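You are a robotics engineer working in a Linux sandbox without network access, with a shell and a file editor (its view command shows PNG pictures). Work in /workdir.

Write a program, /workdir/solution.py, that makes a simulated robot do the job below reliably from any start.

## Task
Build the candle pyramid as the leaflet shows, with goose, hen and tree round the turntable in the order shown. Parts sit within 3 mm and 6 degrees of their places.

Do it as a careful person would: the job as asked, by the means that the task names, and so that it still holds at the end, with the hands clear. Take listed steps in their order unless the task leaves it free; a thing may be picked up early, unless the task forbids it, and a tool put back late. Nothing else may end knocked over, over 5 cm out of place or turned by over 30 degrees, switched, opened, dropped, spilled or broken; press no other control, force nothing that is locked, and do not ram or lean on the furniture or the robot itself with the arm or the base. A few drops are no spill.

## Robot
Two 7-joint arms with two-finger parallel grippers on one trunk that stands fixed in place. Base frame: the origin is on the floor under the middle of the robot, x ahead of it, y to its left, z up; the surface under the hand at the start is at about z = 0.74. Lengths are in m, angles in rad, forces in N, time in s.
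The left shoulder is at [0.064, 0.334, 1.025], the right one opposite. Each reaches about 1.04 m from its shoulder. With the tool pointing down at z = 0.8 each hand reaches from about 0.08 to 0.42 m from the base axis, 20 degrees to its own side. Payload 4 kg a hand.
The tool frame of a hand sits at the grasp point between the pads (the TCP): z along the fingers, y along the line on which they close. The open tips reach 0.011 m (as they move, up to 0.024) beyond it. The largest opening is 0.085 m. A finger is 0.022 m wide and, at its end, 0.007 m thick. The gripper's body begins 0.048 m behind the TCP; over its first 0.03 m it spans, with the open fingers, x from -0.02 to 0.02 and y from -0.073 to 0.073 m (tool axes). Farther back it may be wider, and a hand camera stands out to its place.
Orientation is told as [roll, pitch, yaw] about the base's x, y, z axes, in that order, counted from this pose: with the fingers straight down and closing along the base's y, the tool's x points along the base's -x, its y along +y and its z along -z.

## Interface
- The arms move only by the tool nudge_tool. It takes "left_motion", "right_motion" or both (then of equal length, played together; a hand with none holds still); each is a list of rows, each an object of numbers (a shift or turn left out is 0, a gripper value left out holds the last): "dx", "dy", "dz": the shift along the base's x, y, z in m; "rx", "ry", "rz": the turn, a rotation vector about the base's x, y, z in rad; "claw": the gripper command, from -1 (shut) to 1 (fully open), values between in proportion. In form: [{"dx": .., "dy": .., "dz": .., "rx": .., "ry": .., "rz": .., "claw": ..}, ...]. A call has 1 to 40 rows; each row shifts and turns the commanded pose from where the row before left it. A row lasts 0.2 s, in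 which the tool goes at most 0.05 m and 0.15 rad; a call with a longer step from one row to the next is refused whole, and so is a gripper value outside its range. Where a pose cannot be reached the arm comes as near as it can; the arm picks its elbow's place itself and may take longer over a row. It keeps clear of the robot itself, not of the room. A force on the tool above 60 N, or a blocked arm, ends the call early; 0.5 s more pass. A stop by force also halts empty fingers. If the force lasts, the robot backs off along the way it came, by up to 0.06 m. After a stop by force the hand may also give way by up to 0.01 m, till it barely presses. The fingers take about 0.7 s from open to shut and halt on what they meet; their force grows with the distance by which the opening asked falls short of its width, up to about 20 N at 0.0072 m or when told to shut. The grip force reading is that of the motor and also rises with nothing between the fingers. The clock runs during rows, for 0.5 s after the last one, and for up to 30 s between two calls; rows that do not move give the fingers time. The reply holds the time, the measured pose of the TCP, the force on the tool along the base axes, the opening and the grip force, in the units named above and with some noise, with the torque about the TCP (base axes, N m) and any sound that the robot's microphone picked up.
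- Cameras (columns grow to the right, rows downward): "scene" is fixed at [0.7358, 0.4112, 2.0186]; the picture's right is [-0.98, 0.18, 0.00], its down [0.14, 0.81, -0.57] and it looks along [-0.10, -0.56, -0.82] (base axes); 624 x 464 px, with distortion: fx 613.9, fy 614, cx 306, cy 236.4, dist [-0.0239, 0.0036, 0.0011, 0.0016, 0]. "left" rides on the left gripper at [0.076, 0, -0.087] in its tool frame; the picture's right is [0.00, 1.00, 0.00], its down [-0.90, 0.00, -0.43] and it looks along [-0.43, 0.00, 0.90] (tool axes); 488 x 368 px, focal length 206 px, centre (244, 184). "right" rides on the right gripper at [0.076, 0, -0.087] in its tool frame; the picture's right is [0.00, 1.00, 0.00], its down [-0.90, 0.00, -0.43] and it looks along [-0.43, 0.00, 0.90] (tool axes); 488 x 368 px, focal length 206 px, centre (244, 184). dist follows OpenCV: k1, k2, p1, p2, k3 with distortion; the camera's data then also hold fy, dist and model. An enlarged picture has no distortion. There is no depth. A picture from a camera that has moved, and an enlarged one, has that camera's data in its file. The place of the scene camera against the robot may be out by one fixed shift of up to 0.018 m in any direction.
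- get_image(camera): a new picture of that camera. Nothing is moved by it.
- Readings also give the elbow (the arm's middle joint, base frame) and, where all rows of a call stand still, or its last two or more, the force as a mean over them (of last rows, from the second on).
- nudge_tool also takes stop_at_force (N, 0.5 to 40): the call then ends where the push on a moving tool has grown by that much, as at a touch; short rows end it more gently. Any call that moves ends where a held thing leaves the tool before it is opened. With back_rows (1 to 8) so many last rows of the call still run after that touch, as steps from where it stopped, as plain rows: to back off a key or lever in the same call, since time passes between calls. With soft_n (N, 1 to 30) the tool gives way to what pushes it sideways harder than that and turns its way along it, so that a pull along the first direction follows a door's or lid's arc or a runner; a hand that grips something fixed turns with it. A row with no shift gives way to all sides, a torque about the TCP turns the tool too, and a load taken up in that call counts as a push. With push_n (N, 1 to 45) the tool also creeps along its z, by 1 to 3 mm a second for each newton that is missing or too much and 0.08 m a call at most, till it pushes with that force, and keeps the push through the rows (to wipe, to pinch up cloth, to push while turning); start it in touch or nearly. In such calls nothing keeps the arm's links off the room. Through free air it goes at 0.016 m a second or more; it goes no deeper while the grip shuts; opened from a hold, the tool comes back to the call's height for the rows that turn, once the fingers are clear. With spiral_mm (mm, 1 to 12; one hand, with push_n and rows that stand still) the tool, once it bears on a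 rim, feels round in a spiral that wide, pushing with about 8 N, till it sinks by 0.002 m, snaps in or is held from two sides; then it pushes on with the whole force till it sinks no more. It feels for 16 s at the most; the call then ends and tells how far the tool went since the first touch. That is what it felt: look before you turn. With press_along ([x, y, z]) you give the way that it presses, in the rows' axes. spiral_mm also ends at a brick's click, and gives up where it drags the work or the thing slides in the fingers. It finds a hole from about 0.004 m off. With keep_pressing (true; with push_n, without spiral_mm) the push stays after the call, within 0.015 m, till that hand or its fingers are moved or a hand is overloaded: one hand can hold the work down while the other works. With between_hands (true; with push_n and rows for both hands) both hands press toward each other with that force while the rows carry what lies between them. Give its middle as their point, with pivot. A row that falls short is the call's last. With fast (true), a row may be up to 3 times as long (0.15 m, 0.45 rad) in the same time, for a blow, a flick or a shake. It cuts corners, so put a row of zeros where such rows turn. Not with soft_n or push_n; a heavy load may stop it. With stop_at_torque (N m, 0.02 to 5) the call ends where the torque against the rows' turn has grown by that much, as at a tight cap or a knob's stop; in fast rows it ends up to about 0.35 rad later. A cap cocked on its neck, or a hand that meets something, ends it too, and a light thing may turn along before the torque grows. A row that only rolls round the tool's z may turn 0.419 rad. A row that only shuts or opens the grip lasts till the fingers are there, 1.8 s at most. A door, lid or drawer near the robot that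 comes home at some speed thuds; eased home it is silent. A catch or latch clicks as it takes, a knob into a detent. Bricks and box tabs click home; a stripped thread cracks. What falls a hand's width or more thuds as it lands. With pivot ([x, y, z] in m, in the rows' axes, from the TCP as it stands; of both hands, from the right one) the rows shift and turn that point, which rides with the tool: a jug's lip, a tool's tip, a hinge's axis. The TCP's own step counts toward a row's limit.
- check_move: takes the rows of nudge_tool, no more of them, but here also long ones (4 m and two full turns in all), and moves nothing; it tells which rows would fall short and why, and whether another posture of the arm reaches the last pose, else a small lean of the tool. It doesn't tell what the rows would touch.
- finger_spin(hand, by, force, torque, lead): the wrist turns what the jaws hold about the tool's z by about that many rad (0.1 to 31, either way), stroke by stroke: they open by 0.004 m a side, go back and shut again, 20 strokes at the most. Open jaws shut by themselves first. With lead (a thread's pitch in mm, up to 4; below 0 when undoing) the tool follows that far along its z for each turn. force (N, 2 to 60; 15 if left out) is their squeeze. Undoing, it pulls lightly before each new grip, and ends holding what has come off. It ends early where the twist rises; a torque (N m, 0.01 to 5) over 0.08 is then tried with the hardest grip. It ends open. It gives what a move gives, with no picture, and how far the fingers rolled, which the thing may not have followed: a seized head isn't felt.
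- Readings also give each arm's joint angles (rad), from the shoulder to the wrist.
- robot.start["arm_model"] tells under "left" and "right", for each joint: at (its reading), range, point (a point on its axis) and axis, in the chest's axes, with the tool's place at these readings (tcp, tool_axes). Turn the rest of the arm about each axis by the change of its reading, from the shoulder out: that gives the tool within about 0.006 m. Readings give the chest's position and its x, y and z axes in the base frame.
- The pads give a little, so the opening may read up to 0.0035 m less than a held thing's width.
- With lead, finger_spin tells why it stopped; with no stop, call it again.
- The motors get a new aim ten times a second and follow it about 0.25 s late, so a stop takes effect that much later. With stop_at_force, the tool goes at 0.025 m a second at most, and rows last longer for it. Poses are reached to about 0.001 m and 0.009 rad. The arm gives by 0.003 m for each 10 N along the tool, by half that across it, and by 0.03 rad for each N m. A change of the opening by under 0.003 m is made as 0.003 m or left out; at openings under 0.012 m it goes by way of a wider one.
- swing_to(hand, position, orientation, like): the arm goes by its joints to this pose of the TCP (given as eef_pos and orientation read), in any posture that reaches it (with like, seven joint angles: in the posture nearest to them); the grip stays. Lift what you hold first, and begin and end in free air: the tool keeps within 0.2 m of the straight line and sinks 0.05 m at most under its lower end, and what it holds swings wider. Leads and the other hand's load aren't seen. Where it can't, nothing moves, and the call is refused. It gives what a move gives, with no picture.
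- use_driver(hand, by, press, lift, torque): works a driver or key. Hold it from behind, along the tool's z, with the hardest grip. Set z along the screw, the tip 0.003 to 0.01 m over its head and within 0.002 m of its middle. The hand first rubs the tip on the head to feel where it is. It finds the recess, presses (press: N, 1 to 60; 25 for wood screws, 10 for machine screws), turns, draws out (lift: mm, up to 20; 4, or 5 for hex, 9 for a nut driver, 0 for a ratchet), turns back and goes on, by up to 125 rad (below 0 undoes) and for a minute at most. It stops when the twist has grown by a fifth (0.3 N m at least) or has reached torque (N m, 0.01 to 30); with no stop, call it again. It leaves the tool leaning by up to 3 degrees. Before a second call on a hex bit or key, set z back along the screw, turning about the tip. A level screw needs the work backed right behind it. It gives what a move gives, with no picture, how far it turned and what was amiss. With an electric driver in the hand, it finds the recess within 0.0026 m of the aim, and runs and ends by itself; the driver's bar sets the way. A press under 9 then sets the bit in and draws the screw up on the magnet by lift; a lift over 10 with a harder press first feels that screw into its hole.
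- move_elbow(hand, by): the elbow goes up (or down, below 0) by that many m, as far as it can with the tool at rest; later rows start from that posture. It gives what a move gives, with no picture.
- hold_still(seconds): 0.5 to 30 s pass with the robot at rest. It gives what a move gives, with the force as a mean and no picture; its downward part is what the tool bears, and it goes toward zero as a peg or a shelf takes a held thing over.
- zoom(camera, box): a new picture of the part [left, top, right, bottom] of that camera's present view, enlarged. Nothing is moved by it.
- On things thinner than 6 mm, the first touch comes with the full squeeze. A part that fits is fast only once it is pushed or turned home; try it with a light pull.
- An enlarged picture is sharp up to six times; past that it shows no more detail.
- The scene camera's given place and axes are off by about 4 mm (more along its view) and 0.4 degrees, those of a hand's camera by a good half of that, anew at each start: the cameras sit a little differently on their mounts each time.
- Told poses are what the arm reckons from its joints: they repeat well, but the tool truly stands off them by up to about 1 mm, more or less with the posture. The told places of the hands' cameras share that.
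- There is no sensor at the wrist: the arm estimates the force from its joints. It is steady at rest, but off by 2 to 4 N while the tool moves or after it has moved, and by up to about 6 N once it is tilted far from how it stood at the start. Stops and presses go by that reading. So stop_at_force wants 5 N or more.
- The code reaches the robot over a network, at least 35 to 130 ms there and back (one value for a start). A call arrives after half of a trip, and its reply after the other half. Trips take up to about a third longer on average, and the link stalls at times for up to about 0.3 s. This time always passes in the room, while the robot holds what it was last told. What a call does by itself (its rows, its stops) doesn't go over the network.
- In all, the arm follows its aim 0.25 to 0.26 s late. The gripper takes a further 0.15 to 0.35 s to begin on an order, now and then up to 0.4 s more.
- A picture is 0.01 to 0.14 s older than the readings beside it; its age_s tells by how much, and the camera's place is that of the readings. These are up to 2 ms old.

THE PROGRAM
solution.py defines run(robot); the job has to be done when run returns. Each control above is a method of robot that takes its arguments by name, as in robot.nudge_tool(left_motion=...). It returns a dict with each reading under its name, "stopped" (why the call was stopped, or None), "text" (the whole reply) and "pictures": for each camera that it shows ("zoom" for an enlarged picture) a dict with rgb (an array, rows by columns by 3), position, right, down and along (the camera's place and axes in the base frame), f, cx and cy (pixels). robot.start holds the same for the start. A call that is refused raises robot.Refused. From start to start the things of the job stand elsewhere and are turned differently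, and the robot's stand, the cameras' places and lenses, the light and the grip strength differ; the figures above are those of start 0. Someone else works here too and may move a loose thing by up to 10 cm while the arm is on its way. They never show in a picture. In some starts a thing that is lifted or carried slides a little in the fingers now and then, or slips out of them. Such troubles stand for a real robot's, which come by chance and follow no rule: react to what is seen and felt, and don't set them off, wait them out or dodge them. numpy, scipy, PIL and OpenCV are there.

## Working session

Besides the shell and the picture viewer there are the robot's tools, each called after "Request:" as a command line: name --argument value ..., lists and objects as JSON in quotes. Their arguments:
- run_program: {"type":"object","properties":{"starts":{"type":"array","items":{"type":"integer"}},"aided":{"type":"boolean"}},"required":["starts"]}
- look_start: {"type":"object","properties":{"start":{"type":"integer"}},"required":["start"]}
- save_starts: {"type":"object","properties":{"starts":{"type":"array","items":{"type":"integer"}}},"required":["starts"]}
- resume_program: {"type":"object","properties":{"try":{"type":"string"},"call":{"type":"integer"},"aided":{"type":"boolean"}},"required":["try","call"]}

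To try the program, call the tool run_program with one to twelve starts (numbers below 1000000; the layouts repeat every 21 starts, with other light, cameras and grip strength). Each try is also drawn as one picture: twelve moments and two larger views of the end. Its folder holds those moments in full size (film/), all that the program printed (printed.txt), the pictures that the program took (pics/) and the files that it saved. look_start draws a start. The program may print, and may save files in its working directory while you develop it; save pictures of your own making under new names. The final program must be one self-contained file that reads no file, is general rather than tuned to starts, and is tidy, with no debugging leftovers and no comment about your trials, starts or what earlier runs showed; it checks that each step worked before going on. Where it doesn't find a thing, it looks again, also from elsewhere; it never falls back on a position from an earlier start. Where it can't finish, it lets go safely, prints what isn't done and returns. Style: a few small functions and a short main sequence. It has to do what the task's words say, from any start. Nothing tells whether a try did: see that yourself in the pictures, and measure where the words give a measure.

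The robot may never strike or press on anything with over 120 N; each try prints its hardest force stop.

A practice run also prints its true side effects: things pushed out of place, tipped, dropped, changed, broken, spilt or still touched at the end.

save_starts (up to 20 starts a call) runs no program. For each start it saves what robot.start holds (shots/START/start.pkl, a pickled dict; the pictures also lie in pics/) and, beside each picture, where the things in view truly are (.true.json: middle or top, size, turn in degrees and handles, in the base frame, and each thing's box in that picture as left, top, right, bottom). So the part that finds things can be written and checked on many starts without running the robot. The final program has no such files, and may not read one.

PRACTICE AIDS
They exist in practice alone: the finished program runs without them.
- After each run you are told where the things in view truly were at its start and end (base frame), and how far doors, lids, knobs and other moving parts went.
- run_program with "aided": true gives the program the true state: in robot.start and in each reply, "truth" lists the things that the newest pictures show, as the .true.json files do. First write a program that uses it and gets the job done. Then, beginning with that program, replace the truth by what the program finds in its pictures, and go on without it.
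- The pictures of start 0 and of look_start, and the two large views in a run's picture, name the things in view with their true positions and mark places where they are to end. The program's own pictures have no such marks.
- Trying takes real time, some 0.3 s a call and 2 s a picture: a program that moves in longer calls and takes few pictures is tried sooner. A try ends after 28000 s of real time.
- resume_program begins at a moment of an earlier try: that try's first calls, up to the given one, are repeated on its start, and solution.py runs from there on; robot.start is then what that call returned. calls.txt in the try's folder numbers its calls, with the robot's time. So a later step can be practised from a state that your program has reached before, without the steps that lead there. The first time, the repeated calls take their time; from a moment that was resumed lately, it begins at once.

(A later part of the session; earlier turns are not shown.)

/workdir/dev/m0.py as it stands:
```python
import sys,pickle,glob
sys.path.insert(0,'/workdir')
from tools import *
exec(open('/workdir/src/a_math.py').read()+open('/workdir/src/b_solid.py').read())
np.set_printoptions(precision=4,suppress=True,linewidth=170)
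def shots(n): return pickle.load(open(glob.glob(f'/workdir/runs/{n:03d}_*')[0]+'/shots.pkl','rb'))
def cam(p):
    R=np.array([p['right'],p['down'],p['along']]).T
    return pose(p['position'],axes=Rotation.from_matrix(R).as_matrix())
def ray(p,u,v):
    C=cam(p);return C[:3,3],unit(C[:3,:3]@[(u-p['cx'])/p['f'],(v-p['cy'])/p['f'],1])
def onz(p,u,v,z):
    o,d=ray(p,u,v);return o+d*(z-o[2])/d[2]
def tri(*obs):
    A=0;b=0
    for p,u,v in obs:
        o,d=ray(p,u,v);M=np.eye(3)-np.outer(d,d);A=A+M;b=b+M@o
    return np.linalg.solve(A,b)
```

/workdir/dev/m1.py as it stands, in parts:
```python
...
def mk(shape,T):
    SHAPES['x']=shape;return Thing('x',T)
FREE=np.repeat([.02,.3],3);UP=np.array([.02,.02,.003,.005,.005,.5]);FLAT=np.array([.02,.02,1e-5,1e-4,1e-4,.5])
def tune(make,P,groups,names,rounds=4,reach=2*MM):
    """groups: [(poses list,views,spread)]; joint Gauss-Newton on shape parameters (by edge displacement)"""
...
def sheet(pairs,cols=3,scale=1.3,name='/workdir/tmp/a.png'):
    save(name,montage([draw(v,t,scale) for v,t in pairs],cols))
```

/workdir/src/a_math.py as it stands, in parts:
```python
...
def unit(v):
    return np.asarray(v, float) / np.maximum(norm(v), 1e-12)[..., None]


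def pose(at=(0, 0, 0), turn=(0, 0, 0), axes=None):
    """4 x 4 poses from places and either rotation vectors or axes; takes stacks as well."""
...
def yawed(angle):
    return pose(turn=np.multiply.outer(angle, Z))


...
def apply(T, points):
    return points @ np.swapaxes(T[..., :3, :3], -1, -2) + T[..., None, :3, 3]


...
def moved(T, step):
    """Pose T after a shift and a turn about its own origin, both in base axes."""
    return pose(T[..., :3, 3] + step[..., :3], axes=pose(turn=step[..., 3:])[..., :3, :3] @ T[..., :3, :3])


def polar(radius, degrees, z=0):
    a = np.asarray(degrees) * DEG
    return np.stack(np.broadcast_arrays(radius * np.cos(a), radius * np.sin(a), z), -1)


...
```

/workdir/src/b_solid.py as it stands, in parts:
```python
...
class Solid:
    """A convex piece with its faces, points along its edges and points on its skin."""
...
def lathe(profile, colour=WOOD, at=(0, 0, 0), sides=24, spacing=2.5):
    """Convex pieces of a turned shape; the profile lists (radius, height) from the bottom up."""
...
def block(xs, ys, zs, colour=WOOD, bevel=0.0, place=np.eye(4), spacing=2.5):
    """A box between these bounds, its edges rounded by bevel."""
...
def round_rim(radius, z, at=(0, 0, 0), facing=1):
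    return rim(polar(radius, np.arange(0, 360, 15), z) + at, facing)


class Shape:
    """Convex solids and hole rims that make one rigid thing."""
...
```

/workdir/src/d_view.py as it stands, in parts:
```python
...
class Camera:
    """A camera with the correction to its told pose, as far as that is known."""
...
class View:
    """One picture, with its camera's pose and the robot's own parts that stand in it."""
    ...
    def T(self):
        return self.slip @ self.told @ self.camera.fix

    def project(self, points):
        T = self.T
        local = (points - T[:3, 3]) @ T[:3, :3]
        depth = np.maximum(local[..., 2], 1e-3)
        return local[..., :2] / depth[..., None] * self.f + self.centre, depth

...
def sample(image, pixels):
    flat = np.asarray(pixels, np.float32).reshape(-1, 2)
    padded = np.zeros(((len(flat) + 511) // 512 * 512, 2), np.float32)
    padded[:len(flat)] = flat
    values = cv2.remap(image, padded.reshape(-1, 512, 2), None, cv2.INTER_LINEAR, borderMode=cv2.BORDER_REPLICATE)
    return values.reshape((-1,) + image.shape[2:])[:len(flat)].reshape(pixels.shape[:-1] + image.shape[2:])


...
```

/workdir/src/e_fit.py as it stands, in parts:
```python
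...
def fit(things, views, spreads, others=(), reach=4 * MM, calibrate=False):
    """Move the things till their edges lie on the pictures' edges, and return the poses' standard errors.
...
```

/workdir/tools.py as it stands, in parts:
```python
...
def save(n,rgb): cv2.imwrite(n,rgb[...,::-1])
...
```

View /workdir/tmp/a.png

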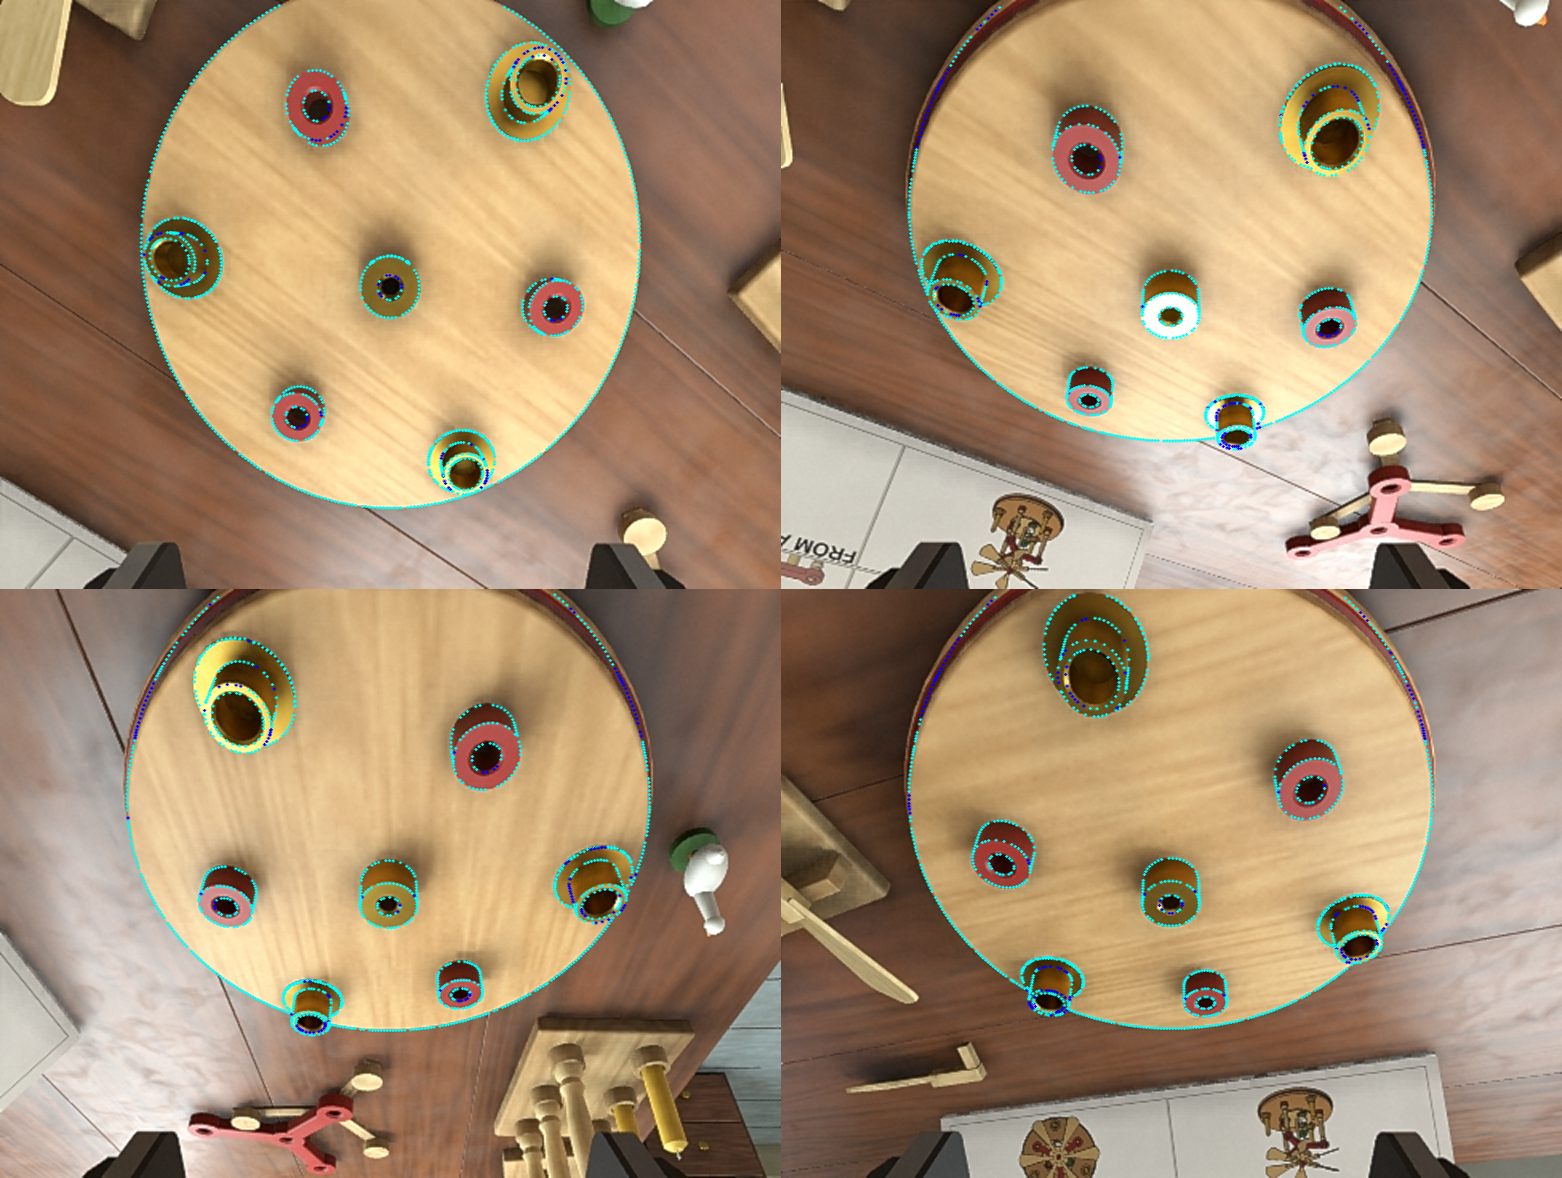

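```bash
cd /workdir && cat > dev/t2.py <<'E'
exec(open('/workdir/dev/m1.py').read())
import inspect,time
def defaults(f): return {k:v.default for k,v in inspect.signature(f).parameters.items()}
R9=Camera('right',3*MM,.4*DEG);R9.fix=moved(np.eye(4),np.array([0.0016,0.0055,-0.0032,-0.0019,-0.0012,-0.0011]))
V5=[View(p,R9) for p in shots(5)]
def hub(R=31,h=30,b=1.5,rh=20.5,a=4.3,rk=7.5,zk=49,rt=2,zt=54):
    k=np.arange(0,91,30)*DEG
    s=lathe([(R,0)]+list(zip(R-b+b*np.cos(k),h-b+b*np.sin(k))),sides=48)+lathe([(rk,h),(rk,zk),(rt,zt)],RED)
    sq=np.array([[rh-a,-a,h],[rh+a,-a,h],[rh+a,a,h],[rh-a,a,h]])
    return Shape(s,[rim(apply(yawed(q*DEG),sq)) for q in range(0,360,60)])
def vane(x0=-4.5,x1=37.5,w=4.5,h=9,p=3.7,L=18,xr=29,wr=6.5,xa=94,wa=22.5,xb=100,wb=20.5,xc=104.5,wc=12,xt=106.5,t=1.4,roll=35,zb=4.5):
    s=block((x0,x1),(-w,w),(0,h),bevel=.8)+block((-p,p),(-p,p),(-L,1),bevel=.4)
    o=[(xr,wr),(xa,wa),(xb,wb),(xc,wc),(xt,3)]
    pts=np.array([(x,k*y,j*t) for x,y in o for k in(1,-1) for j in(1,-1)])
    return Shape(s+[Solid(apply(pose((0,0,zb),X*roll*DEG),pts))])
def yoke(R=76,rb=13,h=12,w=7.5,rc=13,hh=6.5,hc=6):
    s=lathe([(rc,0),(rc,h)],RED);r=[round_rim(hc,h)]
    for a in (90,210,330):
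        s+=lathe([(rb,0),(rb,h)],RED,polar(R,a))+block((0,R),(-w,w),(0.05,h-.05),RED,1.5,yawed(a*DEG));r+=[round_rim(hh,h,polar(R,a))]
    return Shape(s,r)
def best(shape,Ts,V,sp,reach=6*MM):
    L=[mk(shape,T) for T in Ts]
    for t in L: fit([t],V,[sp],reach=reach)
    print([round(t.match,2) for t in L]);return max(L,key=lambda t:t.match)
if __name__=='__main__':
    out=[]
    t=best(hub(),[pose((.396,-.37,.74),Z*a*DEG) for a in (-25,5)],V5[:2],UP);Ts=[t.T];P=defaults(hub);P=tune(hub,P,[(Ts,V5[:2],UP)],list(P));t=mk(hub(**P),Ts[0]);print(t.T);out+=[(v,[t]) for v in V5[:2]]
    t=best(yoke(),[pose((.895,-.28,.743),Z*92*DEG)@pose((0,a*.019,0),Z*(90-90*a)*DEG) for a in (-1,1)],V5[9:11],FREE,10*MM);Ts=[t.T];P=defaults(yoke);P=tune(yoke,P,[(Ts,V5[9:11],FREE)],list(P));t=mk(yoke(**P),Ts[0]);print(t.T);out+=[(v,[t]) for v in V5[9:10]]
    for r in (35,-35):
        a=best(vane(roll=r),[pose((.493,-.522,.772),Z*-39*DEG)@pose((-.051,0,-.001))],V5[2:5],FREE)
        b=best(vane(roll=r),[pose((.554,-.686,.751),Z*-136*DEG)@pose(turn=X*k*DEG)@pose((-.051,0,-.001)) for k in (65,-65)],V5[5:8],FREE)
        if r==35 or a.match>A.match: A,B,rr=a,b,r
    P=defaults(vane);P['roll']=rr;G=[([A.T],V5[2:5],FREE),([B.T],V5[5:8],FREE)]
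    P=tune(vane,P,G,[n for n in P if n not in('x0','zb')],6)
    for Ts,V,_ in G:
        t=mk(vane(**P),Ts[0]);print(t.T,Rotation.from_matrix(t.T[:3,:3]).as_euler('xyz',degrees=True),apply(t.T,t.shape.corners)[:,2].min(),np.ptp(t.shape.corners,axis=0));out+=[(v,[t]) for v in V]
    sheet(out,3,1.2)
E
python3 dev/t2.py | sed 's/np.float64//g'
```

```text
[(0.48), (0.4)]
[(0.49)] {'R': 31.91, 'h': 28.45, 'b': 1.07, 'rh': 21.58, 'a': 4.4, 'rk': 8.06, 'zk': 49.07, 'rt': 1.95, 'zt': 55.0}
[(0.89)] {'R': 31.97, 'h': 28.2, 'b': 0.96, 'rh': 21.63, 'a': 4.4, 'rk': 8.08, 'zk': 49.03, 'rt': 2.05, 'zt': 55.01}
[(0.89)] {'R': 31.98, 'h': 28.09, 'b': 0.96, 'rh': 21.64, 'a': 4.4, 'rk': 8.1, 'zk': 48.82, 'rt': 2.06, 'zt': 54.91}
[(0.9)] {'R': 31.99, 'h': 28.0, 'b': 0.97, 'rh': 21.64, 'a': 4.4, 'rk': 8.12, 'zk': 48.29, 'rt': 2.06, 'zt': 54.82}
sd [0.1273 0.3198 0.2254 0.0861 0.0305 0.0469 0.3788 0.0596 0.3695]
[[ 0.9062  0.4229 -0.0021  0.396 ]
 [-0.4229  0.9062  0.0029 -0.3701]
 [ 0.0032 -0.0017  1.      0.7393]
 [ 0.      0.      0.      1.    ]]
[(0.14), (0.18)]
[(0.18)] {'R': 75.57, 'rb': 13.03, 'h': 12.3, 'w': 7.64, 'rc': 12.93, 'hh': 6.38, 'hc': 5.9}
[(0.2)] {'R': 75.3, 'rb': 13.01, 'h': 12.59, 'w': 7.63, 'rc': 12.92, 'hh': 6.3, 'hc': 5.85}
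[(0.2)] {'R': 75.14, 'rb': 12.96, 'h': 12.84, 'w': 7.56, 'rc': 12.92, 'hh': 6.23, 'hc': 5.81}
[(0.21)] {'R': 74.97, 'rb': 12.96, 'h': 13.12, 'w': 7.47, 'rc': 12.9, 'hh': 6.2, 'hc': 5.82}
sd [0.558  0.2383 0.5403 0.1711 0.232  0.2986 0.5311]
[[-0.0034 -0.9982 -0.0602  0.8794]
 [ 0.9999 -0.0024 -0.0159 -0.2806]
 [ 0.0158 -0.0602  0.9981  0.7366]
 [ 0.      0.      0.      1.    ]]
[(0.48)]
[(0.22), (0.54)]
[(0.28)]
[(0.19), (0.22)]
[(0.48), (0.54)] {'x1': 37.64, 'w': 5.04, 'h': 9.22, 'p': 3.89, 'L': 18.3, 'xr': 28.76, 'wr': 7.63, 'xa': 94.01, 'wa': 23.02, 'xb': 100.22, 'wb': 20.7, 'xc': 104.91, 'wc': 12.13, 'xt': 107.24, 't': 1.33, 'roll': 34.55}
[(0.65), (0.69)] {'x1': 37.78, 'w': 5.42, 'h': 9.84, 'p': 3.9, 'L': 18.5, 'xr': 28.31, 'wr': 7.87, 'xa': 94.23, 'wa': 23.09, 'xb': 100.54, 'wb': 21.21, 'xc': 105.12, 'wc': 12.2, 'xt': 108.13, 't': 1.3, 'roll': 33.95}
[(0.77), (0.83)] {'x1': 38.24, 'w': 5.42, 'h': 10.07, 'p': 3.88, 'L': 18.45, 'xr': 28.2, 'wr': 7.97, 'xa': 94.42, 'wa': 23.14, 'xb': 100.78, 'wb': 21.51, 'xc': 105.4, 'wc': 12.36, 'xt': 108.44, 't': 1.28, 'roll': 33.47}
[(0.81), (0.85)] {'x1': 38.4, 'w': 5.42, 'h': 10.09, 'p': 3.92, 'L': 18.42, 'xr': 28.32, 'wr': 7.98, 'xa': 94.57, 'wa': 23.2, 'xb': 100.92, 'wb': 21.61, 'xc': 105.56, 'wc': 12.46, 'xt': 108.63, 't': 1.28, 'roll': 33.18}
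[(0.82), (0.84)] {'x1': 38.57, 'w': 5.41, 'h': 10.1, 'p': 3.94, 'L': 18.4, 'xr': 28.49, 'wr': 8.01, 'xa': 94.7, 'wa': 23.22, 'xb': 101.05, 'wb': 21.7, 'xc': 105.7, 'wc': 12.54, 'xt': 108.81, 't': 1.28, 'roll': 32.97}
[(0.82), (0.85)] {'x1': 38.69, 'w': 5.4, 'h': 10.12, 'p': 4.02, 'L': 18.4, 'xr': 28.59, 'wr': 8.02, 'xa': 94.83, 'wa': 23.23, 'xb': 101.14, 'wb': 21.75, 'xc': 105.8, 'wc': 12.62, 'xt': 108.94, 't': 1.28, 'roll': 32.71}
sd [0.1661 0.0883 0.1111 0.0688 0.3505 0.2102 0.0983 0.4688 0.1333 0.3464 0.3098 0.3435 0.6247 0.2691 0.0395 0.49  ]
[[ 0.7695  0.6369  0.0464  0.4534]
 [-0.6386  0.7672  0.0605 -0.4902]
 [ 0.0029 -0.0762  0.9971  0.7727]
 [ 0.      0.      0.      1.    ]] [ -4.3696  -0.1676 -39.6864] 0.7540702497334437 [0.1134 0.0405 0.0365]
[[-0.715   0.2909  0.6357  0.5928]
 [-0.6991 -0.3007 -0.6487 -0.6511]
 [ 0.0024 -0.9082  0.4184  0.7517]
 [ 0.      0.      0.      1.    ]] [ -65.2649   -0.1383 -135.6465] 0.7401916303865114 [0.1134 0.0405 0.0365]
```

View /workdir/tmp/a.png

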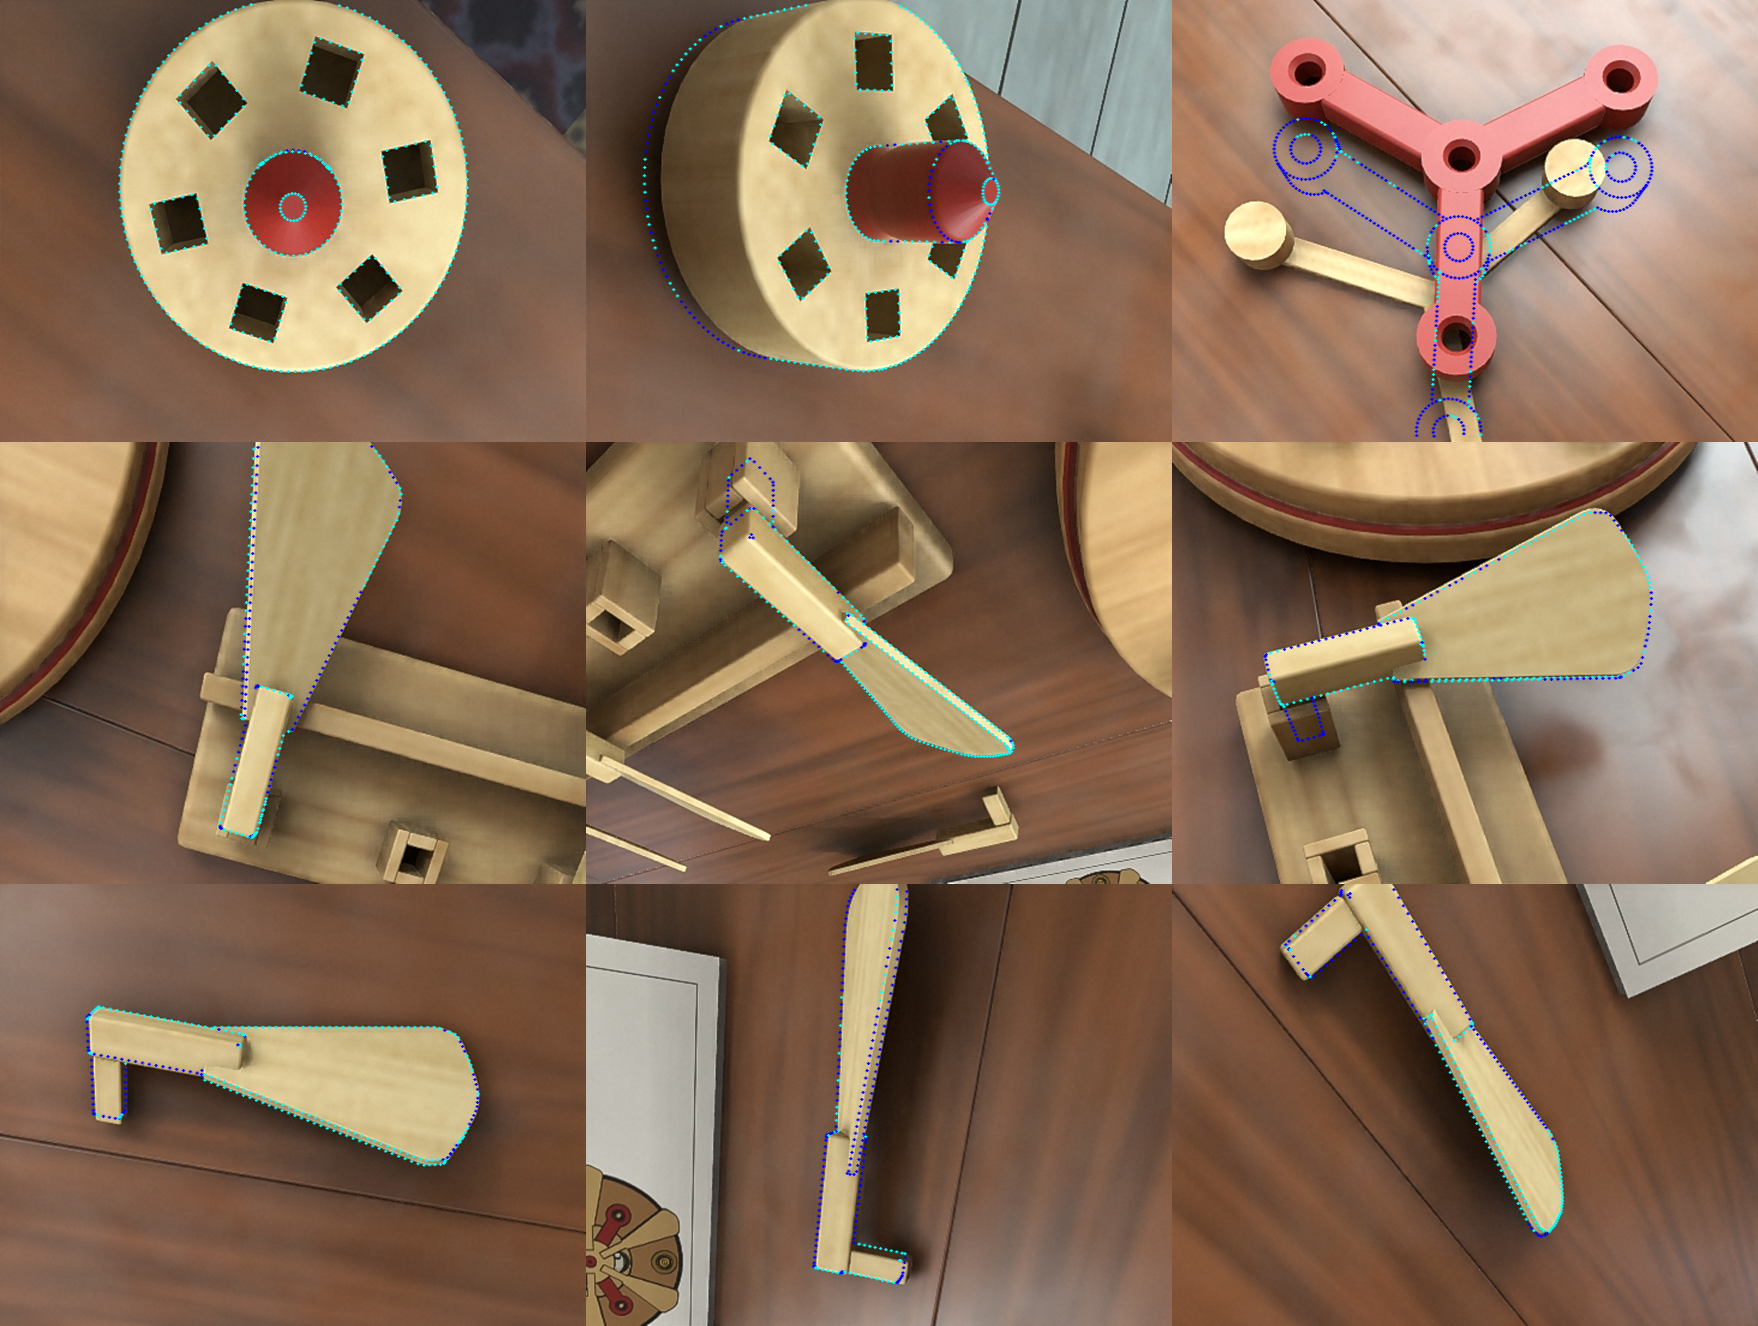

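```bash
cd /workdir && cat > dev/t3.py <<'E'
exec(open('/workdir/dev/m1.py').read())
def rect(v,o,ex,ey,xs,ys,s=6,step=5):
    gx=np.arange(xs[0],xs[1],1/s);gy=np.arange(ys[1],ys[0],-1/s)
    P=o+MM*(gx[None,:,None]*ex+gy[:,None,None]*ey)
    im=sample(v.rgb,v.project(P)[0]).copy()
    for x in range(int(np.ceil(xs[0]/step))*step,xs[1],step):
        u=int((x-xs[0])*s);im[::4,u]=(0,255,255) if x%(2*step)==0 else (0,0,255)
        if x%(2*step)==0: cv2.putText(im,str(x),(u,10),0,.35,(255,255,255))
    for y in range(int(np.floor(ys[0]/step)+1)*step,ys[1],step):
        u=int((ys[1]-y)*s);im[u,::4]=(0,255,255) if y%(2*step)==0 else (0,0,255)
        if y%(2*step)==0: cv2.putText(im,str(y),(0,u),0,.4,(255,255,255))
    return im
def side(v,o,xs,ys,s=6,step=5):
    o=np.array(o);ex=unit(np.cross(o-v.T[:3,3],Z));return rect(v,o,ex,Z,xs,ys,s,step)
def hcat(ims):
    h=max(i.shape[0] for i in ims);return np.hstack([np.pad(i,((0,h-i.shape[0]),(0,4),(0,0))) for i in ims])
if __name__=='__main__':
    c=Camera('l',1,1);V=[View(p,c) for p in shots(7)];V5=[View(p,c) for p in shots(5)]
    save('tmp/a.png',hcat([side(V[6],(.67,.345,.755),(-16,16),(-15,140)),side(V[2],(.67,.345,.755),(-16,16),(-15,140)),side(V[9],(.61,.345,.754),(-16,16),(-15,85)),
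      np.vstack([rect(V[12],np.array([.533,.043,.76]),polar(1,38),polar(1,128),(-25,25),(-25,25),8),side(V[10],(.533,.043,.74),(-25,25),(-10,50),8)]),
      np.vstack([rect(V5[8],np.array([.526,-.306,.765]),polar(1,49),polar(1,139),(-25,25),(-25,25),8),rect(V[11],np.array([.607,-.311,.777]),polar(1,72),polar(1,162),(-25,25),(-25,25),8)])]))
E
python3 dev/t3.py
```

```text
(no output)
```

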